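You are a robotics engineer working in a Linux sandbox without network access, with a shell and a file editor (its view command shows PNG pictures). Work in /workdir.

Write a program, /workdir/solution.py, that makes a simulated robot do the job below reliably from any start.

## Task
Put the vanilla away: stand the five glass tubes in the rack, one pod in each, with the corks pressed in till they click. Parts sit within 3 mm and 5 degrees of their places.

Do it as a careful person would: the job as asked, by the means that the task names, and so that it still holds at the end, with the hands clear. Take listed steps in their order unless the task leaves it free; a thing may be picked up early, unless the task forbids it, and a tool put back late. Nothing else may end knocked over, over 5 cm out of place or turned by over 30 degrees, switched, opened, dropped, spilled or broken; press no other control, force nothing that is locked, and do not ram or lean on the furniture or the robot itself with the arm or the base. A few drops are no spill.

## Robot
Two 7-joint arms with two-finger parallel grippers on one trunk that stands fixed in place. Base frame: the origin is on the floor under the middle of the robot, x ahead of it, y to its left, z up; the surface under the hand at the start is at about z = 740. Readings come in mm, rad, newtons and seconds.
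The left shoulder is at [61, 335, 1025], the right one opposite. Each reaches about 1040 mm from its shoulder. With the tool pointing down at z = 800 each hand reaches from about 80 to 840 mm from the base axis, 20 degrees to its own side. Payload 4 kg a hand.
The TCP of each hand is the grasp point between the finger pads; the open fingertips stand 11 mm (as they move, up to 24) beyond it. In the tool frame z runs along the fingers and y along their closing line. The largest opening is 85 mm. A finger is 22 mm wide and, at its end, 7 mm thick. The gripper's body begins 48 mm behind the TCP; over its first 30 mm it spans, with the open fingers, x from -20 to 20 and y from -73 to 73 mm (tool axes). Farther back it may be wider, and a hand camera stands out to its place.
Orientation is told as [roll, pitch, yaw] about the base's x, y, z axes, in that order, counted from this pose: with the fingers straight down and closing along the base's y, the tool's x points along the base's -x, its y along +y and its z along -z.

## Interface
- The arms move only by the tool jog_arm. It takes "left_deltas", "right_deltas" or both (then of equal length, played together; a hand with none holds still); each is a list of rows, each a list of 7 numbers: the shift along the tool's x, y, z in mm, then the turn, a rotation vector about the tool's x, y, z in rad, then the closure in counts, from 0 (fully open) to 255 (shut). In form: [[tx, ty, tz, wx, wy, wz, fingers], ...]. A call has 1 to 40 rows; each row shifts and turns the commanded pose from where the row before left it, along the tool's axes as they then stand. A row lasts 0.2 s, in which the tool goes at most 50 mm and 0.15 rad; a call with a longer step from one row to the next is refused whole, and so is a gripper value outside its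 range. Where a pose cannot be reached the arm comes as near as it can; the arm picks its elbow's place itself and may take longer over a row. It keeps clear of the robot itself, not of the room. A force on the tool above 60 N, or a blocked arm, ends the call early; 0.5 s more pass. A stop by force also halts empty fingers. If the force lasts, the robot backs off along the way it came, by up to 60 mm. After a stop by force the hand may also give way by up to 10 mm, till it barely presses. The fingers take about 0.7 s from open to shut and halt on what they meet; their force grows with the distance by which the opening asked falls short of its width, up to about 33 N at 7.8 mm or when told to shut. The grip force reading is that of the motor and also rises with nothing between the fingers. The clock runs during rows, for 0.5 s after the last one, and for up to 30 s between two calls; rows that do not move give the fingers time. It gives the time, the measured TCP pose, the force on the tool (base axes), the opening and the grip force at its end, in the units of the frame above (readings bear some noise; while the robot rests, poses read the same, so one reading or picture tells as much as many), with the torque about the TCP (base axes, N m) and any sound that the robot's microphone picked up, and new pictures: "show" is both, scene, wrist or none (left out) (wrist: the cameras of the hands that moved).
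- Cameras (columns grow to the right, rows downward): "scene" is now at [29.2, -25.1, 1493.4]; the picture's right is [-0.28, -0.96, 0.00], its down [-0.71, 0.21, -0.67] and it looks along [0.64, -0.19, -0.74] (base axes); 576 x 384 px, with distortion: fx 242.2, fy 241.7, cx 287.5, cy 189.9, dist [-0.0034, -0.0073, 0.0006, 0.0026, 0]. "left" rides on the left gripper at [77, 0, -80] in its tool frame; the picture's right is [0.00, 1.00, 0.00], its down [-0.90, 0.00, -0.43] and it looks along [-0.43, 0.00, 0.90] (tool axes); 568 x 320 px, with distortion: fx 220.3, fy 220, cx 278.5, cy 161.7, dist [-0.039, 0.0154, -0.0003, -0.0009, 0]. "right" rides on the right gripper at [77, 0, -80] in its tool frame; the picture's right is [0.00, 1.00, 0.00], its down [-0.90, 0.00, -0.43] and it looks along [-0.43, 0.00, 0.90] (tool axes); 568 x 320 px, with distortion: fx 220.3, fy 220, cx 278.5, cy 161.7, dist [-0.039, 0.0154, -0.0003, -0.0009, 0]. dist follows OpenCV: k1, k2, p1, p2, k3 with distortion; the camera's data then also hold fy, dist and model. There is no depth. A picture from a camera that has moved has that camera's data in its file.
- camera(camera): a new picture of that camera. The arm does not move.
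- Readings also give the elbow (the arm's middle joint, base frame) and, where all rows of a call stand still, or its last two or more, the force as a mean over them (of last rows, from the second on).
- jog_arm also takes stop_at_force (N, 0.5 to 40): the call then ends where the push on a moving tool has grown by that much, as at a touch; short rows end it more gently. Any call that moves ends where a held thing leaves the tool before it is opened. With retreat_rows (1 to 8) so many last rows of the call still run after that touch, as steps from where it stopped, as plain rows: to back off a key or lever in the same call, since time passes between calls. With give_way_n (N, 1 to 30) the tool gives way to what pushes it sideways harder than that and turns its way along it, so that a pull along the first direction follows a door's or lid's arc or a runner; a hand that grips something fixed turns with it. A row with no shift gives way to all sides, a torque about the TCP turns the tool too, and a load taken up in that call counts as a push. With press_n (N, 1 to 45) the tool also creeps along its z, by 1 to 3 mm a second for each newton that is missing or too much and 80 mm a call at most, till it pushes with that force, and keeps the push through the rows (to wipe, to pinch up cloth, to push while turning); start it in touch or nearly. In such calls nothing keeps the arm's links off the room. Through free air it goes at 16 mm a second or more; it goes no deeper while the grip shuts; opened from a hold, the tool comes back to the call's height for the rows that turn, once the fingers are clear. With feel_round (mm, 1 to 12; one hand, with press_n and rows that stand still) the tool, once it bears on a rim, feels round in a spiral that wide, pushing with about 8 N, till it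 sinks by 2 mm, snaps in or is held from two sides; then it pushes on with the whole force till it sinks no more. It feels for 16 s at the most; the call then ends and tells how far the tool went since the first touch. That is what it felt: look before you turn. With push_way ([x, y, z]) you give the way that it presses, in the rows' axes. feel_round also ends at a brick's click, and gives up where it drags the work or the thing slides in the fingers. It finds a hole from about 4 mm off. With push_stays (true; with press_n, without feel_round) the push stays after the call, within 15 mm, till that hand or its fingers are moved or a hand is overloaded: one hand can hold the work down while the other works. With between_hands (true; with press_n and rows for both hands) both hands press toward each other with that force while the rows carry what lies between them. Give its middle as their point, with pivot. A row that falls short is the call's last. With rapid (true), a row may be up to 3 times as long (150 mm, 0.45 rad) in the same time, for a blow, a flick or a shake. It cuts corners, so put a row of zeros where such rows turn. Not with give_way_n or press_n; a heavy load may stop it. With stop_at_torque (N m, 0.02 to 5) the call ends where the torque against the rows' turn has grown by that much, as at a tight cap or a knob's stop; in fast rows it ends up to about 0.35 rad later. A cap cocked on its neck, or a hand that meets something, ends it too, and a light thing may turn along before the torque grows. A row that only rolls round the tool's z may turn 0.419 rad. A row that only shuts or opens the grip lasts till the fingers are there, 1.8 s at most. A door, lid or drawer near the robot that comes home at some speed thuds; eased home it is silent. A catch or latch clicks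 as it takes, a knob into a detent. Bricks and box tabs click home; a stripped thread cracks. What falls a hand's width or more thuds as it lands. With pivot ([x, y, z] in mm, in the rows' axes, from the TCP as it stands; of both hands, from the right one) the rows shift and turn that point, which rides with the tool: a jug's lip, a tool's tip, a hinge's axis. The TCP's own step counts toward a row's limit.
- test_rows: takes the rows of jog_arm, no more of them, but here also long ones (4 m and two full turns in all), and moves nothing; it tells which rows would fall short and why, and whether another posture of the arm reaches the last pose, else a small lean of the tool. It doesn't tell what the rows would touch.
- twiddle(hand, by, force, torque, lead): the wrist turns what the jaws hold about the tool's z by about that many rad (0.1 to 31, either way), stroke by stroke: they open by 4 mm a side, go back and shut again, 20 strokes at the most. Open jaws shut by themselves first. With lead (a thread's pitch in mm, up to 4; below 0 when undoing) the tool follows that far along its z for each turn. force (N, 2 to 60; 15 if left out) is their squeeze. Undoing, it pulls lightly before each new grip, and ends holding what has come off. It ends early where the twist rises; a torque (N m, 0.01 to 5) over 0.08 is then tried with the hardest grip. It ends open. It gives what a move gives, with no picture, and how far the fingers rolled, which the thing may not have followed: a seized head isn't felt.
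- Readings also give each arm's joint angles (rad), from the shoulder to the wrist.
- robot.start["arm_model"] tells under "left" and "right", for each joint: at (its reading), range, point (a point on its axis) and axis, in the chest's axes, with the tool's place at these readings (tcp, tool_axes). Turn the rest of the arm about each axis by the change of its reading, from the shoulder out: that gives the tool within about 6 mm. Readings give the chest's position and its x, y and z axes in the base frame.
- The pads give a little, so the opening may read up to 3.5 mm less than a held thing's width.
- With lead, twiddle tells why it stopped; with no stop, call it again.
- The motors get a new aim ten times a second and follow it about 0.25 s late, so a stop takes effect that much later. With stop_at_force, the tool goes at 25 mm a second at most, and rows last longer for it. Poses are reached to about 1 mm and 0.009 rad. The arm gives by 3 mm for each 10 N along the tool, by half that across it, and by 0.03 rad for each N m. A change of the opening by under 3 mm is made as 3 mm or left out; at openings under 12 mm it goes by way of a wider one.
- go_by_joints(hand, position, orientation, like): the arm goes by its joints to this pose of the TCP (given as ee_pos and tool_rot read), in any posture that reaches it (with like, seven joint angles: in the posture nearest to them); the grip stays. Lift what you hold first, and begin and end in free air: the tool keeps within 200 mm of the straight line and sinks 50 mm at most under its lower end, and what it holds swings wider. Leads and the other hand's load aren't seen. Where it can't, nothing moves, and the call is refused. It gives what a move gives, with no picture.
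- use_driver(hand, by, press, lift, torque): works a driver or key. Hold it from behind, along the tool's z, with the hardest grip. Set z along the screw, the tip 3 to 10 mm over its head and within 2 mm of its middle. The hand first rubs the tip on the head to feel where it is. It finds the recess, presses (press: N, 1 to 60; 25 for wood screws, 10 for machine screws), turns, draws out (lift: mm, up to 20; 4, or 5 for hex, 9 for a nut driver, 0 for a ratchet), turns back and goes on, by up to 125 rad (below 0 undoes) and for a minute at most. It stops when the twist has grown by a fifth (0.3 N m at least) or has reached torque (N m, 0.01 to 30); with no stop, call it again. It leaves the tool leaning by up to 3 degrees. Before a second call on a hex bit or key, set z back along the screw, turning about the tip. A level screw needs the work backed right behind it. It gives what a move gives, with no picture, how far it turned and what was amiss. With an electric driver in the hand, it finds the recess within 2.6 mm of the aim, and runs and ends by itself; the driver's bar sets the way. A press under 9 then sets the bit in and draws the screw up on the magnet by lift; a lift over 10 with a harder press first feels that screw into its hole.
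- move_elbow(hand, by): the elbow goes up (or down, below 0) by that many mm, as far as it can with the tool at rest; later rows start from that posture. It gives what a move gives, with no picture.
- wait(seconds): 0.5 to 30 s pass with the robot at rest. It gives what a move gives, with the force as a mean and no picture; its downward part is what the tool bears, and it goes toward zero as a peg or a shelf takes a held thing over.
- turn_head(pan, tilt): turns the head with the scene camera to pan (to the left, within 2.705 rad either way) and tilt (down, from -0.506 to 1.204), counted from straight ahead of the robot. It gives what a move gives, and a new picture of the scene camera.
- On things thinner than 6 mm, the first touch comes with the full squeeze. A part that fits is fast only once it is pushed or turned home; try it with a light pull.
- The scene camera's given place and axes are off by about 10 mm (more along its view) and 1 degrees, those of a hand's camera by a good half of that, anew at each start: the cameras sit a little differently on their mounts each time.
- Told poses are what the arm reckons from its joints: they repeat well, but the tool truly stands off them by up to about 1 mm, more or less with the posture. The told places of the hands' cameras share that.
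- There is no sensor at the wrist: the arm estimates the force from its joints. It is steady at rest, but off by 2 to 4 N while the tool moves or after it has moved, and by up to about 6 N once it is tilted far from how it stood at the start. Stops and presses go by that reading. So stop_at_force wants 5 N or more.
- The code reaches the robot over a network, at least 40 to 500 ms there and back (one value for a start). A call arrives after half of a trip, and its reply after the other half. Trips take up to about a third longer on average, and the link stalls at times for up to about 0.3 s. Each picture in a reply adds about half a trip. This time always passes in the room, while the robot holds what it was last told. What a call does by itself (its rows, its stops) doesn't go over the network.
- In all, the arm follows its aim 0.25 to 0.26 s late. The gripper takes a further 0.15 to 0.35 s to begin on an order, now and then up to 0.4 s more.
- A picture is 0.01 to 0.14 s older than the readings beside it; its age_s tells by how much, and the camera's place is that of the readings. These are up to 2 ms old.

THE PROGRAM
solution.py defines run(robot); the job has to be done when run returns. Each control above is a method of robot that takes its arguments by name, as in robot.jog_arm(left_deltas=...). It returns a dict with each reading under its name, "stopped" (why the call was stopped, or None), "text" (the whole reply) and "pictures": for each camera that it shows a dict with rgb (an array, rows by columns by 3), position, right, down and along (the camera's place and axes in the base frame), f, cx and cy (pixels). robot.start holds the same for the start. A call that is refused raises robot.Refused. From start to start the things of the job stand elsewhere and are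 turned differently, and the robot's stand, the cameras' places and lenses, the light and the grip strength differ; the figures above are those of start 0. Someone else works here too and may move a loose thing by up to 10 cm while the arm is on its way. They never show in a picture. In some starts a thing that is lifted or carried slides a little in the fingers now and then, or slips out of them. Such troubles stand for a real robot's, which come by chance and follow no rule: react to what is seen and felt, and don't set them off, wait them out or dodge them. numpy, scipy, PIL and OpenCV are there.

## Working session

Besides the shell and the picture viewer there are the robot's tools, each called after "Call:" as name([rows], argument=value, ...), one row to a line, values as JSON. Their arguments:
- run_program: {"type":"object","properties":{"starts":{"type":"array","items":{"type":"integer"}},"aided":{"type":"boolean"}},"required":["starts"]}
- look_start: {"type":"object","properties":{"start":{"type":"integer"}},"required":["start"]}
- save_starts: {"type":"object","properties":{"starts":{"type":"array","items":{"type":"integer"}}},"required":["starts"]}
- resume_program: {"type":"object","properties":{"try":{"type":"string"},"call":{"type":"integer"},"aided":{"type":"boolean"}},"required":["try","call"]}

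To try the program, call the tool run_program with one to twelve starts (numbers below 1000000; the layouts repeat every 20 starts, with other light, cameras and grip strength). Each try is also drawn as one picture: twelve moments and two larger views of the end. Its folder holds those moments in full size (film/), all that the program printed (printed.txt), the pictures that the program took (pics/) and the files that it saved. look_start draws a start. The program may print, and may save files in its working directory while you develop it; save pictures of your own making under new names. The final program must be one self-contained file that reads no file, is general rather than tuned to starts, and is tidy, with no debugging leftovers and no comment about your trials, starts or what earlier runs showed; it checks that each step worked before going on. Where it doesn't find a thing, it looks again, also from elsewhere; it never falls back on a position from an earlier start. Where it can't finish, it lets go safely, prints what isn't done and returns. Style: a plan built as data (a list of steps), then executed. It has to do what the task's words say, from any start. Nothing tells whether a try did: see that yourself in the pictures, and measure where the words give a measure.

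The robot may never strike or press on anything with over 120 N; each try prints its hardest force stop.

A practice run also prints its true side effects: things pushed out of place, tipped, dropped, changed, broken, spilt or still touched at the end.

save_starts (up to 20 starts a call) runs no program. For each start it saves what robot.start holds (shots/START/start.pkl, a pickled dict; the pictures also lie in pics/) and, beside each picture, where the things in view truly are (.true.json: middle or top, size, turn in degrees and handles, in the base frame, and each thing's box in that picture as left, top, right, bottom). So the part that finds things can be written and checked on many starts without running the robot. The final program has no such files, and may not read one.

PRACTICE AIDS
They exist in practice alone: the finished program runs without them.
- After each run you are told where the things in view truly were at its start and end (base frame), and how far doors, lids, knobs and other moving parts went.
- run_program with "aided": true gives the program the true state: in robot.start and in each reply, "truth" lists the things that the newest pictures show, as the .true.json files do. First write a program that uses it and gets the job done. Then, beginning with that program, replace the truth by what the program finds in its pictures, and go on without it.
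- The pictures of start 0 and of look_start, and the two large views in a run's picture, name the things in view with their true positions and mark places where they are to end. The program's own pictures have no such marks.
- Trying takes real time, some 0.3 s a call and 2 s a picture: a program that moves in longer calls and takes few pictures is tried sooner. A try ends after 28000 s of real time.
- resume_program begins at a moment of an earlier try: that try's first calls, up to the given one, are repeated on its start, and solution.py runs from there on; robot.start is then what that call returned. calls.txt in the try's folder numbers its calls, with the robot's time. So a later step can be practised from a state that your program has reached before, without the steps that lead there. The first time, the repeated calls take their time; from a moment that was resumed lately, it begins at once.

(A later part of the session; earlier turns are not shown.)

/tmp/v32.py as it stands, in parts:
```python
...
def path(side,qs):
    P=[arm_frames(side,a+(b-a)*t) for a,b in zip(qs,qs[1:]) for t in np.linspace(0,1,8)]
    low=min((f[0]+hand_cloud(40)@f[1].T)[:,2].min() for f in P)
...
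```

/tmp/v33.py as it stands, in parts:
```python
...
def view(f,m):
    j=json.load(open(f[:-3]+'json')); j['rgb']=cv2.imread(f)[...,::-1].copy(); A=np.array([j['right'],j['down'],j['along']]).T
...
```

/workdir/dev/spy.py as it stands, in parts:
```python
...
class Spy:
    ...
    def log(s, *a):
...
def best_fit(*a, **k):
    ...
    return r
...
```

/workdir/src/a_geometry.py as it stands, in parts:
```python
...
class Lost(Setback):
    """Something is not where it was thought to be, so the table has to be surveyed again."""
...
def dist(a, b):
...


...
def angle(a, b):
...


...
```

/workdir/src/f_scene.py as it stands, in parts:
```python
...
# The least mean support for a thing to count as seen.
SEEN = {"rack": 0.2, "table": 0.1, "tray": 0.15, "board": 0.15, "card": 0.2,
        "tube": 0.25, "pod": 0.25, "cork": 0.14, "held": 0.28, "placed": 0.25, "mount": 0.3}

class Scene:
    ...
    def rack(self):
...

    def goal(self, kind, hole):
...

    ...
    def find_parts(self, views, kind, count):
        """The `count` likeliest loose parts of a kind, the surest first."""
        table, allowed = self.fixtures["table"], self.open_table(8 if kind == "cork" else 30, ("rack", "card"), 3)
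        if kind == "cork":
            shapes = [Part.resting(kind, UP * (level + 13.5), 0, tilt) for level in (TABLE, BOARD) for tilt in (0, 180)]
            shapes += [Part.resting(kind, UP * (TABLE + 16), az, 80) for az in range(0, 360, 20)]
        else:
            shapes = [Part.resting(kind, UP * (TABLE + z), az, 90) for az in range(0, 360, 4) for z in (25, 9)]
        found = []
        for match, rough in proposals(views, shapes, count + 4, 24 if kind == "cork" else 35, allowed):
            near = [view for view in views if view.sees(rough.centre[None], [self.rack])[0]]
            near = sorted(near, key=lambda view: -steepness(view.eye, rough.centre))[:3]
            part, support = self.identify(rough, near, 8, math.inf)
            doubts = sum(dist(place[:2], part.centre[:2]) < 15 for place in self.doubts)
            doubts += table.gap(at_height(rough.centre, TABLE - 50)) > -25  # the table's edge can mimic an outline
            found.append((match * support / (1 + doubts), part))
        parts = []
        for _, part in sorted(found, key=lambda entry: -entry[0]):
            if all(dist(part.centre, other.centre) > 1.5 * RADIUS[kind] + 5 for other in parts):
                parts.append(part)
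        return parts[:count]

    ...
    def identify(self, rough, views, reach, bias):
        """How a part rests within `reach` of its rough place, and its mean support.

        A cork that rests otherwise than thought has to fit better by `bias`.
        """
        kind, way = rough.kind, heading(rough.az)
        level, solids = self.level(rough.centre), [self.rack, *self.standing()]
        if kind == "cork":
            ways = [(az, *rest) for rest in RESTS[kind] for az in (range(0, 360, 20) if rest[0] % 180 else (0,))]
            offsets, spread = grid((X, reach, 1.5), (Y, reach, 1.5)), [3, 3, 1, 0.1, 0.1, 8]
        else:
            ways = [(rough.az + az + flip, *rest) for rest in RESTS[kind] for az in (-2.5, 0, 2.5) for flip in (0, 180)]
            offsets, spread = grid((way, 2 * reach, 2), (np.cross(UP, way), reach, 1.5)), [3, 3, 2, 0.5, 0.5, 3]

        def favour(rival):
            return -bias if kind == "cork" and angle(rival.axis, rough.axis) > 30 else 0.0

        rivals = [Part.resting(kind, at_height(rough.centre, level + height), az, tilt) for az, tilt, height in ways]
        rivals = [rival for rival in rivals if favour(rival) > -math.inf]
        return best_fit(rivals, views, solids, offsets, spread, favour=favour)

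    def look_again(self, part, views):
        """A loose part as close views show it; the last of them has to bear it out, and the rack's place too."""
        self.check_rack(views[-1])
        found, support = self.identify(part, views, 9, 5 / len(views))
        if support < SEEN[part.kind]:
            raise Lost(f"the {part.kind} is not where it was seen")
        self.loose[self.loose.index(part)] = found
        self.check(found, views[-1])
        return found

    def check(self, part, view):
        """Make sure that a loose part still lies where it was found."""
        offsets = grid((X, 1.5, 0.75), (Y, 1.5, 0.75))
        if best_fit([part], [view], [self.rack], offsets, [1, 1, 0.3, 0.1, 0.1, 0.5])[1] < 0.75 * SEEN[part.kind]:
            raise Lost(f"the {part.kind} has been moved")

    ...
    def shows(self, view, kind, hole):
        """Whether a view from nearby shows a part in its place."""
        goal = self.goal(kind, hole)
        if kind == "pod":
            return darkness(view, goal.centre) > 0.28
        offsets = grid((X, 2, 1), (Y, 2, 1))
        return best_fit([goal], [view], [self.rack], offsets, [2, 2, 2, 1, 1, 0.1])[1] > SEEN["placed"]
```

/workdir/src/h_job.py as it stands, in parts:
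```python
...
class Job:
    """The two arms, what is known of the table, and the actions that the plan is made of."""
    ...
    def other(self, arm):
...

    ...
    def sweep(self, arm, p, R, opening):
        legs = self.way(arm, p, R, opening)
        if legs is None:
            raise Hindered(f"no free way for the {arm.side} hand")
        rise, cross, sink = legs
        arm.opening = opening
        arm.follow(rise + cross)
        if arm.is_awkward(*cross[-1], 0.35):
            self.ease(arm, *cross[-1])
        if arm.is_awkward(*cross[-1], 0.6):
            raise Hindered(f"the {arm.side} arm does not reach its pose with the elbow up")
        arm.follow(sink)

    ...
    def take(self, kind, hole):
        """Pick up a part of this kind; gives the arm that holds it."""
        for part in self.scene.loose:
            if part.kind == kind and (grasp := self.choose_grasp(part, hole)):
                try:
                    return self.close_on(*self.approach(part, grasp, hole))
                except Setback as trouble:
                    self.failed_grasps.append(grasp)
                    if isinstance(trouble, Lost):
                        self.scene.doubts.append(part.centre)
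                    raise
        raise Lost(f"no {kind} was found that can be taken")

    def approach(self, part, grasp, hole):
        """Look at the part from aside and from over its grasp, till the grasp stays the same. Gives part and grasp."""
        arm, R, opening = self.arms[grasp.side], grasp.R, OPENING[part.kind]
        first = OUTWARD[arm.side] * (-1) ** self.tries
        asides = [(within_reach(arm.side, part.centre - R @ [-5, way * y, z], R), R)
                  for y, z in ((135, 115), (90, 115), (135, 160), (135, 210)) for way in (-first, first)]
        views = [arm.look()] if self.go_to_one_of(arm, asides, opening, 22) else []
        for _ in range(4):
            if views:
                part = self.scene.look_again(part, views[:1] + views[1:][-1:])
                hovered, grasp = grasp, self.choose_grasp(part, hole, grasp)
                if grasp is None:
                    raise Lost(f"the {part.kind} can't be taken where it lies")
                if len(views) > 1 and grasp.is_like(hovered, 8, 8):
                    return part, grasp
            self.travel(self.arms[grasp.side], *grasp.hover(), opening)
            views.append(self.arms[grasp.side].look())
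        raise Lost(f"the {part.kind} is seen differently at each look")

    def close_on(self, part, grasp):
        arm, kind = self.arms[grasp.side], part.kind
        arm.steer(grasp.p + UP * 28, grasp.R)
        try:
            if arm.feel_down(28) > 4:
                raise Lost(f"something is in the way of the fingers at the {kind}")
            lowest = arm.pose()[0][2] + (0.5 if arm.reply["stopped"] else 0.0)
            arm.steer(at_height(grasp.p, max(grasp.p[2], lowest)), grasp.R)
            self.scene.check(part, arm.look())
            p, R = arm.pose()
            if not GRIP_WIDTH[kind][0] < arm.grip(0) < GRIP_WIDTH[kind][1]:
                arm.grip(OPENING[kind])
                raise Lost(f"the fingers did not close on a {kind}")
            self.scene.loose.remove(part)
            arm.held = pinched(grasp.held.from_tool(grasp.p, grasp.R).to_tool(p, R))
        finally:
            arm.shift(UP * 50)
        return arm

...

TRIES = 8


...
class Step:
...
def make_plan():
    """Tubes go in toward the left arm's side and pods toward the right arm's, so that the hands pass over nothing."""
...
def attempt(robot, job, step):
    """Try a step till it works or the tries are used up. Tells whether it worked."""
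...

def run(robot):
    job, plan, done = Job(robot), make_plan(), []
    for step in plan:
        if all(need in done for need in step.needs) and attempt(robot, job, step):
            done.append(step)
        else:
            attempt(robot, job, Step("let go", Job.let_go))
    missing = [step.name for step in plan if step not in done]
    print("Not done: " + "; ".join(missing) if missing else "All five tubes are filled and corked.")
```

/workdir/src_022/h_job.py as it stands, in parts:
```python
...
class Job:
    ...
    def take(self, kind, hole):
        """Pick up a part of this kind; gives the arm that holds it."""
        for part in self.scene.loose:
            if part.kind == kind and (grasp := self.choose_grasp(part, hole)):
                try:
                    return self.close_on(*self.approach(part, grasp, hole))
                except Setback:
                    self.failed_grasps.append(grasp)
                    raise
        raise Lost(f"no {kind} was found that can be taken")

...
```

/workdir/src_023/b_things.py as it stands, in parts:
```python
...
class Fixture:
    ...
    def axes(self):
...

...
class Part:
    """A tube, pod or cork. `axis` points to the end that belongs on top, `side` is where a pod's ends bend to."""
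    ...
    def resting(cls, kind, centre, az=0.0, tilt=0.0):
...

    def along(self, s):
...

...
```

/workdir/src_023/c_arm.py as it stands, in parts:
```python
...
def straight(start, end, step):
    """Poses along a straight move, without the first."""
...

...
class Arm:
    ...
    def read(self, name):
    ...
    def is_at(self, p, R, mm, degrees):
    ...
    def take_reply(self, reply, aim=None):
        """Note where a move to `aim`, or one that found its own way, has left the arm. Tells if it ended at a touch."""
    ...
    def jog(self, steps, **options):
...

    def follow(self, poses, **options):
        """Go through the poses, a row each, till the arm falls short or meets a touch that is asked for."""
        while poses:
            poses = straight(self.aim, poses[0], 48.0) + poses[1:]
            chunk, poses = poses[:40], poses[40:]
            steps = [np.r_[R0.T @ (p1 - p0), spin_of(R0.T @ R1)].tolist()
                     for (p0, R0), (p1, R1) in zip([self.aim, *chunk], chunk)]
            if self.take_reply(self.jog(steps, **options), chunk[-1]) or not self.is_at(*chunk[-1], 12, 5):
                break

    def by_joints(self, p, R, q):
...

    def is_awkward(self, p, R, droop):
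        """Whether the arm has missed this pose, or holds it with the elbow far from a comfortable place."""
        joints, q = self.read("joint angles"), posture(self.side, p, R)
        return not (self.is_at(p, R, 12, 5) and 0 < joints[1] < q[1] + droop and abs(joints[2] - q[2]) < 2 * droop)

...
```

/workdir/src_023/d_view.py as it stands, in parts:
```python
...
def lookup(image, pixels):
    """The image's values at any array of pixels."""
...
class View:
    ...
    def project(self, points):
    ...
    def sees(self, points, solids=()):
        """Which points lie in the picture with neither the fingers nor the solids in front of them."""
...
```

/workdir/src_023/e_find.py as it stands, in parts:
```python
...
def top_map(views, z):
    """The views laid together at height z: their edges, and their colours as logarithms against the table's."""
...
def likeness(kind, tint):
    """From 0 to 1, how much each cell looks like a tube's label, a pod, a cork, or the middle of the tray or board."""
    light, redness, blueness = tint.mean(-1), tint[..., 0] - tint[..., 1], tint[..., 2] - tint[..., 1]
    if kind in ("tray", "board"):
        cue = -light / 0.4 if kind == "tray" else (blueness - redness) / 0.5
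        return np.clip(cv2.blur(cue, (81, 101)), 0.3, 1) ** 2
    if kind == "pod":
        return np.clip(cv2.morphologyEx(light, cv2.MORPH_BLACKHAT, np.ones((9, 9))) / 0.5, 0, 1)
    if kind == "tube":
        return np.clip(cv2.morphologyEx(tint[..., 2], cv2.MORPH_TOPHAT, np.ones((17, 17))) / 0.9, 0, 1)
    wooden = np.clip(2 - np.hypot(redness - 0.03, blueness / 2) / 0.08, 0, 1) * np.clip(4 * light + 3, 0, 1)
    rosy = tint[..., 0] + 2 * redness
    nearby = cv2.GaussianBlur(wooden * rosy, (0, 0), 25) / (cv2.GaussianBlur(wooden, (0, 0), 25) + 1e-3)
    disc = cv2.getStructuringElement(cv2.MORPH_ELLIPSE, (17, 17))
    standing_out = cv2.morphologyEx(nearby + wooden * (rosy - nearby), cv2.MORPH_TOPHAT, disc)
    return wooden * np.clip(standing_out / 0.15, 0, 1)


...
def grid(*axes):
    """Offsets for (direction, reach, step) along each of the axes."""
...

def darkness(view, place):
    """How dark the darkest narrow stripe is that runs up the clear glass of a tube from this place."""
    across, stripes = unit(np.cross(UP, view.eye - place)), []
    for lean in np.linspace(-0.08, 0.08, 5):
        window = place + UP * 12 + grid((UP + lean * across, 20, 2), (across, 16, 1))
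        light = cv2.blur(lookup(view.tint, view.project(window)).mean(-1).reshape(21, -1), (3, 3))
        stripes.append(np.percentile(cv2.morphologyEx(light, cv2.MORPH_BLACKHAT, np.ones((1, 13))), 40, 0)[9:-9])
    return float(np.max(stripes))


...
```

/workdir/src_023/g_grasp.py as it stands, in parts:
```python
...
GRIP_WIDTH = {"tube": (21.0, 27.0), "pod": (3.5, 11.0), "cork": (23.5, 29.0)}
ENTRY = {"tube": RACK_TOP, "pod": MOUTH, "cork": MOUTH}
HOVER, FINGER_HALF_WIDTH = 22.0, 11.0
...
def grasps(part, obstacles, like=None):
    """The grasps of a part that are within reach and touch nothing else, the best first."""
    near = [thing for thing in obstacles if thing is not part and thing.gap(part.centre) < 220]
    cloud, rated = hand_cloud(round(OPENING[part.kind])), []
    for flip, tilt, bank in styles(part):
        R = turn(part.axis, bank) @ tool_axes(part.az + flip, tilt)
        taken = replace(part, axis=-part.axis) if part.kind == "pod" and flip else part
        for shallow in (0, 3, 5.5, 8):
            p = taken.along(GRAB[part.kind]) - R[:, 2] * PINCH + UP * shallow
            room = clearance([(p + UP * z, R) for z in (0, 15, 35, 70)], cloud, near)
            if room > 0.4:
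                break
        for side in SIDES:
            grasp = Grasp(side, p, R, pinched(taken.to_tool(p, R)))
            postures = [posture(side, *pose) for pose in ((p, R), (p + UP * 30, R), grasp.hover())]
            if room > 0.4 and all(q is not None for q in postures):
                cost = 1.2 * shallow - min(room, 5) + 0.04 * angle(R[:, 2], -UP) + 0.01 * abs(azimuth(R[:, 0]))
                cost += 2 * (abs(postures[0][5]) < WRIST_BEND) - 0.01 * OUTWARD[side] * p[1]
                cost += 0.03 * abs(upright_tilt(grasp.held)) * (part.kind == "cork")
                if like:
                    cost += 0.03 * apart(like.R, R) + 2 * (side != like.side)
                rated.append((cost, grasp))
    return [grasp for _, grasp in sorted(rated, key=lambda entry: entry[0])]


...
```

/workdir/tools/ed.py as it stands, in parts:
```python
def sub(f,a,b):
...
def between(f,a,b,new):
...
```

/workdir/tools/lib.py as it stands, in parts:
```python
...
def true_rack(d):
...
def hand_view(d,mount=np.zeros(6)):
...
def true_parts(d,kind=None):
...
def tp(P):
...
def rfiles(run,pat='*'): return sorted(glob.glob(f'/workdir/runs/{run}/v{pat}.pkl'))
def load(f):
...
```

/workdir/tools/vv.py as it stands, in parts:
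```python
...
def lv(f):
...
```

```bash
cd /workdir; cat > /tmp/p1.py <<'EOF'
exec(open('/workdir/tools/lib.py').read())
import re
for n in (1,2,4,6,9,12,13,17):
    L=open(f'/workdir/runs/025_start{n}/log.txt').read().split('\n')
    i=[k for k,l in enumerate(L) if 'INJECT pod drop' in l][0]
    call=int([l for l in L[i:] if re.match(r'\s+\d+ ',l)][0].split()[0])
    F=[f for f in rfiles(f'025_start{n}','*survey_right') if call<int(os.path.basename(f)[1:5])<call+90]
    T={}
    for f in F:
        d=lv(f)
        for k,c,a,t in true_parts(d,'pod'):
            if c[2]<800: T[tuple(np.round(c/6))]=(c.round(),round(t['yaw']+90),t['tilt'])
    j=[k for k,l in enumerate(L) if k>i and 'STOCK board' in l][0]
    print(n,'call',call,L[j],[l for l in L[j-4:j] if 'rack' in l]); print('   true',[(c.tolist(),a,t) for c,a,t in T.values()]); print('   found',[l[10:-2] for l in L[j:j+9] if 'STOCK pod' in l])
EOF
python /tmp/p1.py; show(){ awk -v a=$2 -v b=$3 '{ if ($1 ~ /^[0-9]+$/) n=$1; if (n>=a && n<=b) print }' runs/025_start$1/log.txt | grep -v "FIT find_parts\|PIC" | cut -c1-200; }; echo == 13; show 13 262 269
```

```text
1 call 635 STOCK board [ 566.7 -284.3  740. ] -6.3 ['STOCK rack [566.9  25.2 740. ] 7.4']
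   true [([617.0, -194.0, 764.0], -6, 90), ([611.0, -242.0, 764.0], -6, 90), ([602.0, -227.0, 764.0], -7, 90), ([596.0, -385.0, 764.0], -6, 90)]
   found ['[ 595.9 -385.5  764.2]', '[ 617.  -194.5  764.1]', '[ 619.3 -387.6  764.2]', '[ 558.9 -307.4  761.4]']
2 call 589 STOCK board [ 622.  -259.1  740. ] -0.1 ['STOCK rack [623.5  45.  740. ] -9.6']
   true [([663.0, -163.0, 764.0], 0, 90), ([665.0, -111.0, 743.0], 1, 90), ([663.0, -259.0, 764.0], 0, 90), ([663.0, -307.0, 764.0], 0, 90)]
   found ['[ 662.9 -164.5  763.9]', '[ 662.5 -308.4  763.8]', '[ 662.3 -260.5  764.9]', '[ 665.6 -112.8  741. ]']
4 call 571 STOCK board [ 630.3 -246.2  740. ] -9.5 ['STOCK rack [612.1  71.2 740. ] -6.0']
   true [([685.0, -158.0, 764.0], -10, 90), ([677.0, -206.0, 764.0], -10, 90), ([669.0, -253.0, 764.0], -10, 90), ([654.0, -297.0, 764.0], -11, 90)]
   found ['[ 653.9 -298.1  765. ]', '[ 685.3 -159.   764.8]', '[ 677.7 -206.4  764.6]', '[ 669.5 -253.7  764.6]']
6 call 736 STOCK board [ 599.  -333.7  740. ] -1.9 ['STOCK rack [622.8 -41.6 740. ] -11.4']
   true [([642.0, -243.0, 764.0], -3, 90), ([639.0, -336.0, 764.0], -2, 90), ([637.0, -384.0, 764.0], -2, 90), ([636.0, -432.0, 764.0], -2, 90)]
   found ['[ 642.4 -243.   764.6]', '[ 638.8 -336.2  764.7]', '[ 637.1 -384.1  764.9]', '[ 635.8 -432.2  764.7]']
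9 call 562 STOCK board [ 607.8 -295.2  740. ] -0.0 ['STOCK rack [606.1   4.5 740. ] 0.8']
   true [([648.0, -200.0, 764.0], 0, 90), ([651.0, -210.0, 764.0], -1, 90), ([648.0, -296.0, 764.0], 0, 90), ([648.0, -344.0, 764.0], 0, 90)]
   found ['[ 648.1 -296.7  763.9]', '[ 647.8 -344.9  766.4]', '[ 603.  -280.8  762.2]', '[ 474.6 -235.   742.3]']
12 call 539 STOCK board [ 586.9 -357.7  740. ] 12.9 ['STOCK rack [540.5 -37.8 740. ] -3.1']
   true [([604.0, -256.0, 764.0], 13, 90), ([616.0, -265.0, 764.0], 13, 90), ([625.0, -349.0, 764.0], 13, 90), ([636.0, -396.0, 764.0], 13, 90)]
   found ['[ 637.  -396.6  764.9]', '[ 626.  -349.9  765.3]', '[ 578.4 -344.3  762.9]', '[ 470.4 -447.3  753.1]']
13 call 675 STOCK board [ 608.2 -294.7  740. ] 0.1 ['STOCK rack [598.2  10.2 740. ] -0.0']
   true [([648.0, -200.0, 764.0], 0, 90), ([648.0, -248.0, 764.0], 0, 90), ([648.0, -296.0, 764.0], 0, 90), ([650.0, -373.0, 764.0], -1, 90)]
   found ['[ 647.8 -199.6  765.2]', '[ 647.9 -295.8  764.7]', '[ 648.1 -247.6  764.7]', '[ 649.6 -373.1  764.7]']
17 call 699 STOCK board [ 558.9 -346.   740. ] 0.1 ['STOCK rack [548.2 -53.8 740. ] 3.0']
   true [([598.0, -250.0, 764.0], 0, 90), ([598.0, -298.0, 764.0], 0, 90), ([598.0, -346.0, 764.0], 0, 90), ([599.0, -357.0, 764.0], 0, 90)]
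   found ['[ 600.  -298.6  764. ]', '[ 599.  -250.7  764.7]', '[ 550.  -408.4  751.7]', '[ 644.1 -409.9  753.1]']
== 13
  262 467.8 jog l closeon 4 [653.0, 428.0, 781.2] w 35.5 F [-0.9, 0.8, 0.7] [-0.58, 1.19, -1.02, 1.2, 0.99, 1.25, -0.53]  
FEEL closeon  drop 28.0 left 0.2
  263 468.8 jog l closeon 2 [653.1, 428.1, 781.6] w 35.5 F [-0.8, 0.9, 0.8] [-0.58, 1.19, -1.02, 1.2, 0.99, 1.25, -0.53]  
  264 469.5 jog l closeon 1 [653.1, 428.1, 781.5] w 35.5 F [-0.8, 0.9, 0.8] [-0.58, 1.19, -1.02, 1.2, 0.99, 1.25, -0.53]  
FIT check tube 0.43 [627.9 424.6 767.1] tilt 90 err [ 0.9 -0.4  0.6] 0.1deg foot [ 0.9 -0.4  0.5] (tilt 90)
  266 471.0 jog l closeon 1 [653.1, 428.1, 781.4] w 23.8 F [-1.0, 0.8, 0.6] [-0.58, 1.19, -1.02, 1.2, 0.99, 1.24, -0.54]  
  267 472.1 jog l closeon 2 [652.6, 427.8, 831.4] w 23.8 F [1.0, 0.4, -0.7] [-0.59, 1.13, -1.06, 1.17, 0.95, 1.33, -0.51]  
  268 478.9 jog l lineup 19 [588.7, -26.0, 973.6] w 23.8 F [-4.6, 1.0, -6.4] [-0.31, 2.13, -1.9, 2.19, 3.05, 1.03, -0.87] stopped in row 19 (left hand): the arm was blocked (upper ar 
TROUBLE Lost stopped in row 19 (left hand): the arm was blocked (upper arm on something outside); the commanded pose is now the measured one
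  269 483.0 jog l survey 17 [433.6, 354.9, 1043.9] w 23.8 F [-0.1, -1.0, -2.1] [-1.38, 0.7, -2.04, 2.05, 0.96, 1.18, -0.92]  
```

```bash
cd /workdir; cat > /tmp/p2.py <<'EOF'
import re,glob,numpy as np,collections
rows=[]
pat=re.compile(r'\s+(\d+) ([\d.]+) (\w+) (\w) (\w*) (\d+) (\[.*?\]) w ([\d.]+) F (\[.*?\]) (\[.*?\])(.*)')
C=collections.Counter(); Q=collections.defaultdict(list); lift=collections.defaultdict(list)
for f in sorted(glob.glob('/workdir/runs/022*/log.txt')+glob.glob('/workdir/runs/024*/log.txt')+[f'/workdir/runs/025_start{n}/log.txt' for n in (2,4,6,9,13)]):
    step='';prev={}; P=[]
    for l in open(f):
        if l.startswith('STEP'): step=l
        m=pat.match(l)
        if m: P.append((step,m))
    for i,(step,m) in enumerate(P[:-1]):
        q=eval(m[10]); kind=next((k for k in('cork','pod','tube') if k in step),'look'); s=m[4]
        if m[3]=='jog' and int(m[6])>=8 and m[5]!='ease':
            e=P[i+1][1][5]=='ease'; key=(m[5],kind if m[5] in('lineup','take') else ''); C[key,e]+=1; Q[key].append(q[1])
            if q[1]>1.55: print(f[14:26],m[1],key,m[6],'from',prev.get(s),'to',q,m[7],e)
        if m[5]=='closeon' and P[i+1][1][5]!='closeon' and P[i-1][1][5]=='closeon' and float(m[8])>3: lift[kind].append(eval(m[9])[2]-eval(P[i-1][1][9])[2])
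        prev[s]=q
for k in Q: print(k,'n',len(Q[k]),'eased',C[k,True],'q2 pct',np.percentile(Q[k],[50,90,99,100]).round(2))
for k in lift: print(k,len(lift[k]),np.percentile(lift[k],[0,1,10,50,90,100]).round(1))
EOF
python /tmp/p2.py; for a in "13 431" "1 499"; do set -- $a; grep "STOCK tray\|STOCK tube\|TROUBLE.*tube \(has\|is not wh\)" runs/025_start$1/log.txt | grep -B4 -A4 TROUBLE | cut -c1-80; done
```

```text
022_start84/ 249 ('insert', '') 10 from [-0.94, 1.41, -1.08, 2.09, 1.2, -0.56, 0.4] to [-0.92, 1.61, -0.96, 1.99, 1.37, -0.61, 0.44] [612.7, 178.8, 862.8] False
022_start87/ 221 ('lineup', 'tube') 22 from [-0.63, 0.91, -0.71, 1.39, 0.62, 1.07, -0.12] to [-1.02, 1.56, -1.29, 2.12, 1.4, -0.26, 0.3] [564.9, 154.3, 969.2] True
022_start94/ 256 ('insert', '') 10 from [-1.05, 1.4, -1.08, 2.2, 1.03, -0.61, 0.6] to [-1.04, 1.62, -0.95, 2.1, 1.24, -0.62, 0.62] [594.0, 221.8, 862.8] False
022_start97/ 210 ('insert', '') 10 from [-0.21, 1.33, -0.92, 2.39, 0.39, -1.5, 0.96] to [-0.18, 1.57, -0.75, 2.27, 0.62, -1.56, 0.98] [533.8, 4.2, 861.3] False
025_start13/ 268 ('lineup', 'tube') 19 from [-0.59, 1.13, -1.06, 1.17, 0.95, 1.33, -0.51] to [-0.31, 2.13, -1.9, 2.19, 3.05, 1.03, -0.87] [588.7, -26.0, 973.6] False
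025_start13/ 560 ('lineup', 'tube') 15 from [-2.0, 0.37, -1.58, 1.91, 0.23, 0.85, 0.37] to [-0.74, 1.66, -1.18, 2.09, 1.02, -0.62, 0.8] [589.5, 69.6, 952.4] True
025_start2/l 209 ('insert', '') 20 from [-0.37, 1.44, -1.03, 2.03, 0.67, -0.87, 0.83] to [-0.36, 1.6, -0.96, 1.96, 0.82, -0.9, 0.83] [599.1, -37.4, 862.1] False
025_start2/l 283 ('lineup', 'tube') 20 from [-0.48, 1.14, -1.08, 1.16, 0.96, 1.34, -0.48] to [-0.57, 2.02, -1.77, 2.07, 2.82, 0.57, -0.84] [607.6, 9.9, 971.6] True
025_start2/l 475 ('lineup', 'tube') 14 from [-2.23, 0.35, -1.82, 2.0, 0.19, 0.84, 0.36] to [-0.84, 1.82, -1.36, 1.98, 1.1, -0.33, 0.79] [624.3, 104.2, 952.6] True
025_start2/l 529 ('insert', '') 10 from [-0.85, 1.51, -1.05, 1.95, 1.44, -0.67, 0.25] to [-0.82, 1.68, -0.92, 1.83, 1.6, -0.75, 0.24] [630.5, 151.9, 861.8] False
025_start4/l 195 ('insert', '') 10 from [-0.39, 1.36, -1.02, 2.13, 0.58, -0.97, 0.84] to [-0.37, 1.58, -0.91, 2.04, 0.78, -1.02, 0.87] [592.4, -12.7, 862.7] False
025_start4/l 277 ('lineup', 'tube') 19 from [-0.54, 1.1, -1.08, 1.28, 0.96, 1.3, -0.53] to [-0.61, 2.06, -1.79, 2.16, 2.86, 0.66, -0.84] [597.9, 35.9, 971.3] True
025_start4/l 451 ('lineup', 'tube') 14 from [-2.22, 0.36, -1.82, 2.0, 0.22, 0.84, 0.35] to [-0.9, 1.75, -1.27, 2.08, 1.03, -0.47, 0.84] [608.4, 129.3, 952.6] True
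025_start6/l 279 ('lineup', 'tube') 20 from [-0.48, 1.07, -1.08, 1.34, 0.94, 1.27, -0.77] to [-0.33, 2.03, -1.84, 1.98, 2.9, 0.66, -0.87] [605.4, -76.5, 970.8] True
025_start6/l 568 ('lineup', 'tube') 19 from [-1.83, 0.18, -1.4, 1.92, -0.02, 0.79, 0.49] to [-0.61, 1.76, -1.32, 1.94, 0.94, -0.5, 0.91] [623.4, 16.4, 951.8] True
025_start9/l 474 ('insert', '') 10 from [-0.56, 1.5, -1.01, 2.21, 0.74, -1.08, 0.94] to [-0.55, 1.71, -0.88, 2.08, 0.96, -1.1, 0.92] [594.0, 63.8, 861.3] False
025_start9/l 502 ('insert', '') 10 from [-0.58, 1.37, -0.81, 2.22, 0.92, -1.2, 0.69] to [-0.56, 1.59, -0.69, 2.08, 1.09, -1.24, 0.71] [594.6, 110.6, 861.2] False
025_start9/l 1095 ('lineup', 'pod') 29 from [-0.03, 0.9, -0.42, 1.3, 0.38, 1.02, 2.71] to [-0.45, 1.73, -1.71, 2.37, -0.05, -1.3, 1.75] [581.1, -54.6, 1036.1] True
('survey', '') n 157 eased 109 q2 pct [-0.06  0.43  0.79  0.81]
('calibrate', '') n 141 eased 14 q2 pct [0.65 0.88 1.   1.03]
('park', '') n 116 eased 25 q2 pct [0.46 0.65 0.73 0.83]
('take', 'tube') n 88 eased 4 q2 pct [0.82 0.96 1.1  1.27]
('lineup', 'tube') n 106 eased 10 q2 pct [1.14 1.5  2.06 2.13]
('witness', '') n 115 eased 67 q2 pct [0.75 1.18 1.32 1.33]
('insert', '') n 329 eased 0 q2 pct [1.19 1.45 1.61 1.71]
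('take', 'pod') n 105 eased 8 q2 pct [0.85 1.03 1.2  1.32]
('lineup', 'pod') n 99 eased 13 q2 pct [0.86 1.13 1.44 1.73]
('take', 'cork') n 78 eased 20 q2 pct [0.59 1.08 1.31 1.35]
('lineup', 'cork') n 96 eased 1 q2 pct [0.8  0.97 1.09 1.17]
('press', '') n 39 eased 2 q2 pct [0.68 0.8  0.93 0.98]
('setdown', '') n 1 eased 0 q2 pct [0.7 0.7 0.7 0.7]
tube 100 [-4.1 -3.8 -3.1 -1.6 -0.3  0.6]
pod 101 [-4.9 -3.8 -2.4 -1.1  0.2  2. ]
cork 96 [-4.4 -4.3 -3.  -1.4  0.   1.5]
STOCK tray [640.5 313.3 740. ] 6.9
STOCK tube [654.7 202.2 766.8] 0
STOCK tube [ 654.7 -408.5  762.6] 0
STOCK tube [ 650.7 -183.7  760.9] 0
TROUBLE Lost the tube has been moved
STOCK tray [640.2 313.2 740. ] 7.0
STOCK tube [643.2 314.4 767.7] 0
STOCK tube [648.4 257.7 766.9] 0
STOCK tray [640.3 312.7 740. ] 7.0
STOCK tube [553.4 270.  766.7] 0
STOCK tube [558.4 325.5 766.8] 0
STOCK tray [554.7 325.8 740. ] -2.3
STOCK tube [ 563.5 -397.8  767.3] 0
TROUBLE Lost the tube is not where it was seen
STOCK tray [555.2 325.8 740. ] -2.2
STOCK tube [558.2 325.1 767.4] 0
STOCK tray [554.7 325.3 740. ] -2.2
STOCK tray [556.  325.7 740. ] -2.4
```

```bash
cd /workdir; grep -c HINDERED runs/025*/log.txt | tr '\n' ' '; echo; awk '{ if ($1 ~ /^[0-9]+$/) n=$1; if (n>=338 && n<=400) print }' runs/025_start13/log.txt | grep "PIC\|HIND\|find_parts tube\|STOCK t" | cut -c1-100 | tr '\n' ';' | sed 's/FIT find_parts//g; s/  */ /g'; echo; cat > /tmp/p3.py <<'EOF'
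exec(open('/workdir/tools/lib.py').read())
n,a,b=map(int,sys.argv[1:4]); kind=sys.argv[4]; z=float(sys.argv[5])
F=[f for f in rfiles(f'025_start{n}','*survey*') if a<int(os.path.basename(f)[1:5])<b]
D=[load(f) for f in F]; V=[d[1] for d in D]
e,t=top_map(V,z); lk=likeness(kind,t)
rgb=np.clip(np.exp(t)*150,0,255).astype(np.uint8)
o=lambda im: np.ascontiguousarray(np.transpose(im[80:680,:300],(1,0,2))[::-1,::-1])
im=np.vstack([o(rgb),o(np.dstack([(lk*255).astype(np.uint8)]*3))])
cv2.imwrite('/workdir/out/map.png',cv2.resize(im,None,fx=1.7,fy=1.7,interpolation=cv2.INTER_CUBIC)[...,::-1]); print(len(V))
EOF
python /tmp/p3.py 13 338 395 tube 765
```

```text
runs/025_start1/log.txt:0 runs/025_start12/log.txt:4 runs/025_start13/log.txt:5 runs/025_start17/log.txt:17 runs/025_start2/log.txt:1 runs/025_start4/log.txt:4 runs/025_start6/log.txt:9 runs/025_start9/log.txt:1 
 342 PIC witness left; 345 PIC survey left; 352 PIC survey left; 355 PIC survey left; 358 PIC survey left; 361 PIC survey left; 367 PIC survey left; 376 PIC survey right; 383 PIC survey right; 386 PIC survey right; 389 PIC survey right; 392 PIC survey right; 398 PIC survey right; tube 0.34 [654.7 202.2 766.8] tilt 90 ; tube 0.30 [643. 314. 767.4] tilt 90 ; tube 0.31 [648.1 258. 766.2] tilt 90 ; tube 0.19 [ 650.7 -183.7 760.9] tilt 90 ; tube 0.23 [862.6 -32.2 756.2] tilt 90 ; tube 0.25 [ 609.2 -408.2 764. ] tilt 90 ; tube 0.29 [ 654.7 -408.5 762.6] tilt 90 ;STOCK table [748.6 9. 740. ] 0.0;STOCK tray [640.5 313.3 740. ] 6.9;STOCK tube [654.7 202.2 766.8] 0;STOCK tube [ 654.7 -408.5 762.6] 0;STOCK tube [ 650.7 -183.7 760.9] 0;
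11
```

View /workdir/out/map.png

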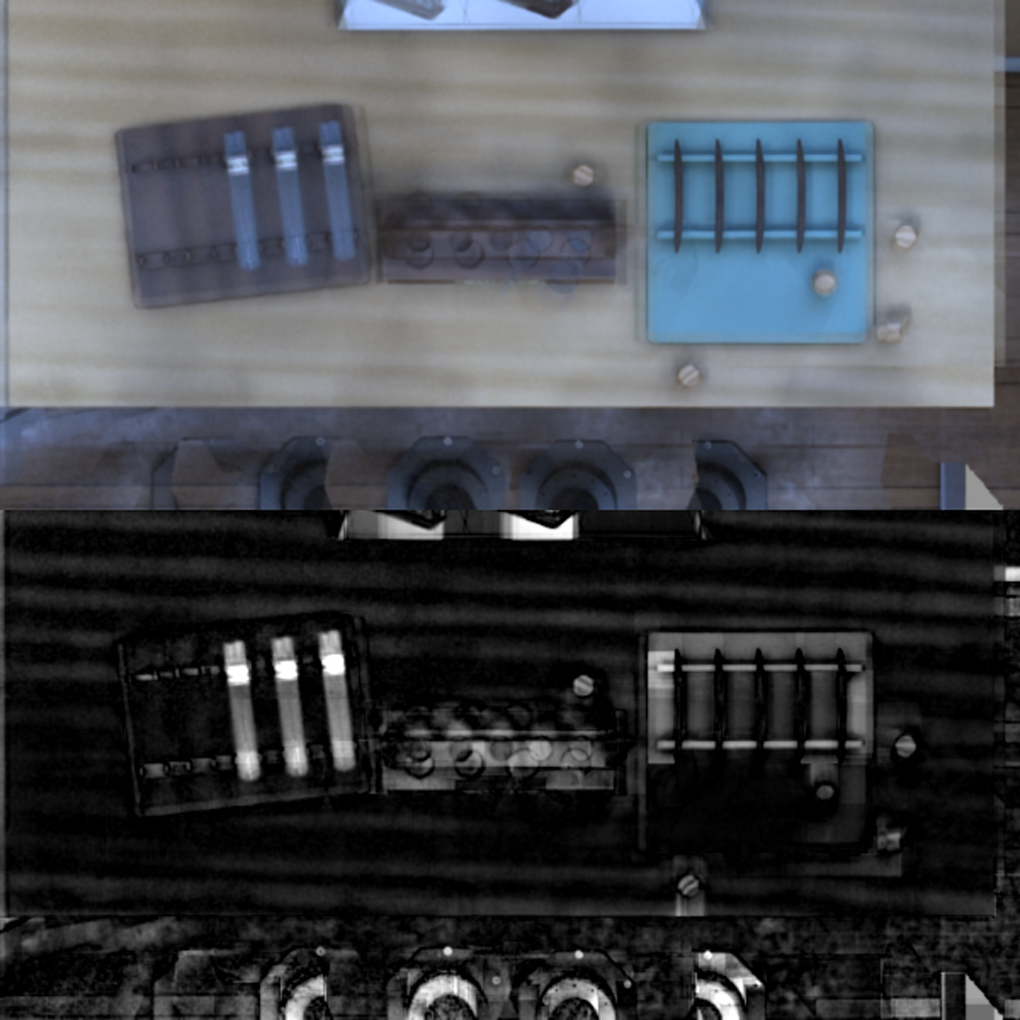

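```bash
cd /workdir; for a in "6 300" "6 588" "17 549"; do set -- $a; grep -B9 "TROUBLE.*not seen in its" runs/025_start$1/log.txt | grep "FIT\|HIND\|PIC\|FEEL" | cut -c1-150; done | sort -u | head -20; grep -h "FIT shows tube" runs/025*/log.txt runs/022*/log.txt | awk '{print $4}' | sort -n | head -20 | tr '\n' ' '
cat > /tmp/p4.py <<'EOF'
exec(open('/workdir/tools/lib.py').read())
def shade(P,v):
    pts=P.along(np.linspace(-45,45,19)); m=v.sees(pts)
    if m.sum()<5: return None
    f=lambda o: lookup(v.tint,v.project(pts[m]+o)).mean(-1)
    c=f(0); return np.median(c), np.median(np.maximum(f(P.side*9),f(-P.side*9))-c)
T=[];Fa=[];S=[]
for run in sorted(glob.glob('/workdir/runs/022*')+glob.glob('/workdir/runs/025*')):
    r=os.path.basename(run); t=[]
    for f in rfiles(r,'*_take_right')[:10:2]+rfiles(r,'*_survey_right')[1:3]:
        d,v,sc=load(f)
        if 'take' in f:
            for P in true_parts(d,'pod'):
                if P[1][2]<800 and dist(P[1],v.eye)<230:
                    s=max((shade(Q,v) or (9,-9) for Q in [tp(P)]),key=lambda s:s[1])
                    if s[0]<9: t.append(s)
            b=sc.fixtures['board']
            for x in (85,-3):
                s=shade(Part.resting('pod',b.centre+b.axes()@[x,0,22],b.normal+90,90),v)
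                if s: Fa.append(s)
    T+=t
    if t: print(r[-7:],np.array(t).max(0)[0].round(2),np.array(t).min(0)[1].round(2),end=' | ')
print(); print(np.percentile(T,[0,1,50,99,100],0).T); print(np.percentile(Fa,[0,1,50,99,100],0).T)
EOF
python /tmp/p4.py
```

```text
  272 PIC witness right
  300 PIC witness right
  549 PIC witness right
  588 PIC witness right
FEEL insert tube drop 98.0 left 6.4
FEEL insert tube drop 98.0 left 71.0
FIT shows tube 0.24 [544.3  -6.9 837.9] tilt 0 err [-1.7 -0.9 -0.1] 0.2deg foot [-1.8 -0.6 -0.1] (tilt 0)
FIT shows tube 0.24 [614.7 -88.9 837.4] tilt 0 err [ 1.7  0.1 -0.6] 0.2deg foot [ 1.9  0.4 -0.6] (tilt 0)
FIT shows tube 0.24 [629.6   3.9 838.1] tilt 0 err [-2.4 -0.1  0.1] 0.3deg foot [-2.4  0.3  0.2] (tilt 0)
FIT shows tube 0.25 [ 552.5 -101.5  838.3] tilt 0 err [1.5 0.5 0.3] 0.1deg foot [1.6 0.7 0.3] (tilt 0)
-0.01 -0.01 0.01 0.02 0.02 0.02 0.03 0.03 0.04 0.05 0.05 0.05 0.06 0.06 0.06 0.07 0.09 0.22 0.24 0.24 start80 -0.53 0.4 | start81 -0.67 0.48 | start83 -0.73 0.53 | start84 -0.7 0.43 | start87 -0.79 0.7 | start90 -0.57 0.42 | start92 -0.71 0.44 | start94 -0.77 0.51 | start95 -0.66 0.46 | start97 -0.71 0.47 | start98 -0.77 0.48 | start99 -0.61 0.45 | _start1 -0.58 0.43 | start12 -0.83 0.25 | start13 -0.62 0.42 | start17 -0.86 0.28 | _start2 -0.7 0.51 | _start4 -0.77 0.53 | _start6 -0.78 0.51 | _start9 -0.69 0.45 | 
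[[-1.02 -1.01 -0.8  -0.56 -0.53]
 [ 0.25  0.32  0.6   0.84  0.87]]
[[-0.36 -0.35 -0.05  0.26  0.31]
 [-0.42 -0.39 -0.26 -0.1  -0.03]]
```

```bash
cd /workdir; cat > /tmp/p5.py <<'EOF'
exec(open('/workdir/tools/lib.py').read())
import collections
S=collections.defaultdict(list)
for run in sorted(glob.glob('/workdir/runs/022*')+[f'/workdir/runs/025_start{n}' for n in (2,4,6,9,13)]+['/workdir/runs/025_start17']):
    r=os.path.basename(run)
    for f in rfiles(r,'*_witness_*'):
        if '17' in r and int(os.path.basename(f)[1:5])>800: continue
        d,v,sc=load(f); step=d['state']['step']
        if any(d['held'].values()) or not step[-1].isdigit(): continue
        k=int(step[-1])-1; T=true_parts(d)
        if dist(sc.rack.centre,true_rack(d).centre)>4: continue
        for kind in ('tube','cork'):
            for h in {k,min(k+1,4),max(k-1,0)}:
                g=sc.goal(kind,h); there=any(P[0]==kind and dist(P[1],g.centre)<8 for P in T)
                if there and h!=k: continue
                if kind=='cork' and (h!=k or 'pod' not in step and 'cork' not in step): continue
                S[kind,there,h==k].append(best_fit([g],[v],[sc.rack],grid((X,2,1),(Y,2,1)),[2,2,2,1,1,.1])[1])
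for k in sorted(S): print(k,len(S[k]),np.percentile(S[k],[0,1,5,50,95,99,100]).round(2))
EOF
python /tmp/p5.py; grep -h "FIT shows cork" runs/01[1-9]*/log.txt runs/02*/log.txt | awk '{print $4}' | sort -n | tr '\n' ' '
```

```text
('cork', False, True) 115 [-0.    0.    0.02  0.09  0.16  0.17  0.18]
('tube', False, False) 83 [-0.02 -0.01  0.01  0.05  0.11  0.15  0.16]
('tube', False, True) 7 [0.01 0.01 0.01 0.03 0.07 0.07 0.07]
('tube', True, True) 209 [0.2  0.23 0.26 0.34 0.43 0.46 0.47]
-0.02 0.00 0.01 0.01 0.01 0.01 0.01 0.01 0.01 0.01 0.01 0.02 0.02 0.02 0.02 0.02 0.03 0.03 0.03 0.03 0.03 0.04 0.04 0.04 0.04 0.05 0.05 0.06 0.06 0.06 0.06 0.06 0.06 0.06 0.06 0.06 0.06 0.06 0.07 0.07 0.07 0.07 0.07 0.07 0.07 0.07 0.07 0.07 0.07 0.08 0.08 0.08 0.08 0.08 0.08 0.08 0.08 0.08 0.08 0.08 0.08 0.08 0.08 0.09 0.09 0.09 0.09 0.09 0.09 0.09 0.09 0.09 0.09 0.09 0.09 0.10 0.10 0.10 0.10 0.10 0.10 0.10 0.10 0.10 0.10 0.10 0.10 0.10 0.11 0.11 0.11 0.11 0.11 0.11 0.12 0.13 0.13 0.13 0.14 0.14 0.15 0.16 0.17 
```

```bash
cd /workdir; cat > /tmp/e3.py <<'EOF'
exec(open('/workdir/tools/ed.py').read())
# elbow watch
sub('src/c_arm.py', '''    def follow(self, poses, **options):
        """Go through the poses, a row each, till the arm falls short or meets a touch that is asked for."""
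        while poses:
            poses = straight(self.aim, poses[0], 48.0) + poses[1:]
            chunk, poses = poses[:40], poses[40:]''', '''    def follow(self, poses, rows=40, **options):
        """Go through the poses, so many a call, till the arm falls short, winds up or meets a touch that is asked for."""
        while poses:
            poses = straight(self.aim, poses[0], 48.0) + poses[1:]
            chunk, poses = poses[:rows], poses[rows:]''')
sub('src/c_arm.py', '''            if self.take_reply(self.jog(steps, **options), chunk[-1]) or not self.is_at(*chunk[-1], 12, 5):
                break
''', '''            touched = self.take_reply(self.jog(steps, **options), chunk[-1])
            if touched or not self.is_at(*chunk[-1], 12, 5) or self.is_wound_up():
                break
''')
sub('src/c_arm.py', '''        """Go through the poses, so many a call, till the arm falls short, winds up or meets a touch that is asked for."""''',
 '''        """Go through the poses, so many a call, till the arm falls short, winds up or meets a touch it looks for."""''')
sub('src/c_arm.py', '''    def is_awkward(self, p, R, droop):''', '''    def is_wound_up(self):
        """Whether the elbow is low, or the forearm so twisted that more of it would bring the elbow down."""
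        joints = self.read("joint angles")
        return joints[1] > 1.5 or abs(joints[4]) > 2.2

    def is_awkward(self, p, R, droop):''')
sub('src/h_job.py', '''        arm.follow(rise + cross)
''', '''        arm.follow(rise + cross, 4 if arm.held and angle(arm.aim[1][:, 2], R[:, 2]) > 40 else 40)
''')
# doubts
sub('src/h_job.py', '''                except Setback as trouble:
                    self.failed_grasps.append(grasp)
                    if isinstance(trouble, Lost):
                        self.scene.doubts.append(part.centre)
                    raise''', '''                except Setback:
                    self.failed_grasps.append(grasp)
                    raise''')
sub('src/h_job.py', '''raise Lost(f"the {part.kind} can't be taken where it lies")''', '''raise self.scene.doubt(part, "can't be taken where it lies")''')
sub('src/h_job.py', '''raise Lost(f"the {part.kind} is seen differently at each look")''', '''raise self.scene.doubt(part, "is seen differently at each look")''')
sub('src/h_job.py', '''raise Lost(f"something is in the way of the fingers at the {kind}")''', '''raise self.scene.doubt(part, "has something in the way of the fingers")''')
sub('src/h_job.py', '''raise Lost(f"the fingers did not close on a {kind}")''', '''raise self.scene.doubt(part, "is not felt between the fingers")''')
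sub('src/f_scene.py', '''raise Lost(f"the {part.kind} is not where it was seen")''', '''raise self.doubt(part, "is not where it was seen")''')
sub('src/f_scene.py', '''raise Lost(f"the {part.kind} has been moved")''', '''raise self.doubt(part, "has been moved")''')
sub('src/f_scene.py', '''    def look_again(self, part, views):''', '''    def doubt(self, part, trouble):
        """Think less of what is seen at this part's place from now on. Gives the exception to raise."""
        self.doubts.append(part.centre)
        return Lost(f"the {part.kind} {trouble}")

    def look_again(self, part, views):''')
# pods have to be dark
sub('src/f_scene.py', '''        return best_fit(rivals, views, solids, offsets, spread, favour=favour)
''', '''        found, support = best_fit(rivals, views, solids, offsets, spread, favour=favour)
        return found, support * (kind != "pod" or is_dark(found, views))
''')
sub('src/f_scene.py', '''            if all(dist(part.centre, other.centre) > 1.5''', '''            if score > 0 and all(dist(part.centre, other.centre) > 1.5''')
sub('src/f_scene.py', '''        for _, part in sorted(found, key''', '''        for score, part in sorted(found, key''')
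sub('src/e_find.py', '''def darkness(view, place):''', '''def is_dark(pod, views):
    """Whether a supposed pod is a dark stripe in the views; the board's rails have much the same outline."""
    line = pod.along(np.linspace(-45, 45, 19))
    stripes = line + np.multiply.outer([0, 9, -9], pod.side)[:, None]
    light = [lookup(view.tint, view.project(stripes[:, view.sees(line)])).mean(-1) for view in views]
    middle, *flanks = np.hstack([np.zeros((3, 1)), *light])
    return np.median(middle) < -0.35 and np.median(np.maximum(*flanks) - middle) > 0.1


def darkness(view, place):''')
sub('src/e_find.py', 'np.ones((9, 9))) / 0.5', 'np.ones((15, 15))) / 0.5')
# thresholds
sub('src/f_scene.py', '''SEEN = {"rack": 0.2, "table": 0.1, "tray": 0.15, "board": 0.15, "card": 0.2,
        "tube": 0.25, "pod": 0.25, "cork": 0.14, "held": 0.28, "placed": 0.25, "mount": 0.3}''', '''SEEN = {"rack": 0.2, "table": 0.1, "tray": 0.15, "board": 0.15, "card": 0.2, "tube": 0.25, "pod": 0.25, "cork": 0.14,
        "held": 0.28, "placed tube": 0.18, "placed cork": 0.25, "mount": 0.3}''')
sub('src/f_scene.py', 'SEEN["placed"]', 'SEEN[f"placed {kind}"]')
sub('src/g_grasp.py', '''        for shallow in (0, 3, 5.5, 8):''', '''        for shallow in SHALLOWS[part.kind]:''')
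sub('src/g_grasp.py', '''ENTRY = {''', '''# By how much the fingers may stay short of a full grip, where they would touch what the part lies on.
SHALLOWS = {"tube": (0, 3, 5.5, 8), "pod": (0, 3, *np.arange(5.5, 10.1, 0.5)), "cork": (0, 3, 5.5, 8)}
ENTRY = {''')
# give up after two failed steps
between('src/h_job.py', 'def run(robot):', None, '''def run(robot):
    job, plan, done, failed = Job(robot), make_plan(), [], []
    for step in plan:
        if all(need in done for need in step.needs) and (len(failed) < MOST_FAILURES or step is plan[-1]):
            (done if attempt(robot, job, step) else failed).append(step)
            attempt(robot, job, Step("let go", Job.let_go))
    missing = [step.name for step in plan if step not in done]
    print("Not done: " + "; ".join(missing) if missing else "All five tubes are filled and corked.")
''')
sub('src/h_job.py', 'TRIES = 8\n', 'TRIES, MOST_FAILURES = 8, 2\n')
EOF
python /tmp/e3.py; cat > /tmp/p6.py <<'EOF'
exec(open('/workdir/tools/lib.py').read())
def test(run,a,b):
    F=[f for f in rfiles(run,'*survey*')+(rfiles(run,'*calibrate*') if a==0 else []) if a<int(os.path.basename(f)[1:5])<b]
    nxt=[f for f in rfiles(run,'*take*') if int(os.path.basename(f)[1:5])>int(os.path.basename(sorted(F)[-1])[1:5])][0]
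    sc=load(nxt)[2]; st=lv(nxt)['state']; M={}
    for f in rfiles(run,'*')[30:90]: d=lv(f); M[d['cam']]=d['state']['mount']
    D=[lv(f) for f in F]; V=[hand_view(d,M[d['cam']]) for d in D]; T=[]
    for d in D:
        for P in true_parts(d,'pod'):
            if P[1][2]<800 and all(dist(P[1],Q)>3 for Q in T): T.append(P[1])
    P=sc.find_parts(V,'pod',len(T))
    print(run,len(T),'missed',[t.round().tolist() for t in T if all(dist(t,p.centre)>4 for p in P)],'false',[p.centre.round().tolist() for p in P if all(dist(t,p.centre)>4 for t in T)])
for n,c in ((1,635),(2,589),(9,562),(12,539),(17,699)): test(f'025_start{n}',c,c+75)
for n in (80,81,83,84,87,90,92,94,95,97,98,99): test(f'022_start{n}',0,125)
EOF
python /tmp/p6.py
```

```text
025_start1 4 missed [] false []
025_start2 4 missed [] false []
025_start9 4 missed [[651.0, -210.0, 764.0]] false [[474.0, -300.0, 754.0]]
025_start12 4 missed [[604.0, -256.0, 764.0]] false [[470.0, -447.0, 754.0]]
025_start17 4 missed [[598.0, -346.0, 764.0]] false [[550.0, -408.0, 752.0]]
022_start80 5 missed [] false []
022_start81 5 missed [[601.0, -337.0, 764.0]] false [[601.0, -339.0, 769.0]]
022_start83 5 missed [] false []
022_start84 5 missed [] false []
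022_start87 5 missed [] false []
022_start90 5 missed [] false []
022_start92 5 missed [] false []
022_start94 5 missed [] false []
022_start95 5 missed [] false []
022_start97 5 missed [] false []
022_start98 5 missed [] false []
022_start99 5 missed [] false []
```

```bash
cd /workdir; cat >> /tmp/p6.py <<'EOF'
EOF
sed -e 's/^def test/LOG=[]\ndef is_dark(pod,views):\n    line = pod.along(np.linspace(-45, 45, 19)); stripes = line + np.multiply.outer([0, 9, -9], pod.side)[:, None]\n    m,*f=np.hstack([np.zeros((3,1))]+[lookup(v.tint, v.project(stripes[:, v.sees(line)])).mean(-1) for v in views])\n    LOG.append((pod.centre,np.median(m),np.median(np.maximum(*f)-m),np.median(np.minimum(*f)-m),np.percentile(m,85))); return True\nTR=[];FA=[]\ndef test/' -e 's/^    print(run,len.*/    [(TR if any(dist(t,l[0])<6 for t in T) else FA).append(l[1:]) for l in LOG if l[0][0]>0 and not any(6<=dist(t[:2],l[0][:2])<40 for t in T)]; LOG.clear()/' /tmp/p6.py > /tmp/p7.py; echo "
print(np.percentile(TR,[0,2,50,98,100],0).T); print(np.array(sorted(FA))[:14])" >> /tmp/p7.py; python /tmp/p7.py
```

```text
[[-0.96 -0.94 -0.79 -0.54 -0.5 ]
 [ 0.45  0.46  0.59  0.75  0.77]
 [ 0.2   0.23  0.4   0.57  0.66]
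 [-0.84 -0.79 -0.62 -0.48 -0.39]]
[[-0.85  0.94  0.55  0.07]
 [-0.76  0.51  0.43 -0.5 ]
 [-0.68  0.79  0.66 -0.59]
 [-0.67  0.55  0.02 -0.4 ]
 [-0.66  0.8   0.71 -0.62]
 [-0.65  0.58  0.07 -0.46]
 [-0.65  0.59  0.4  -0.45]
 [-0.63  0.49 -0.01 -0.41]
 [-0.62  0.48  0.41 -0.43]
 [-0.62  0.56  0.41 -0.47]
 [-0.61  0.74  0.61 -0.53]
 [-0.6   0.39  0.34 -0.16]
 [-0.57  0.6   0.43 -0.45]
 [-0.56  0.53  0.41 -0.45]]
```

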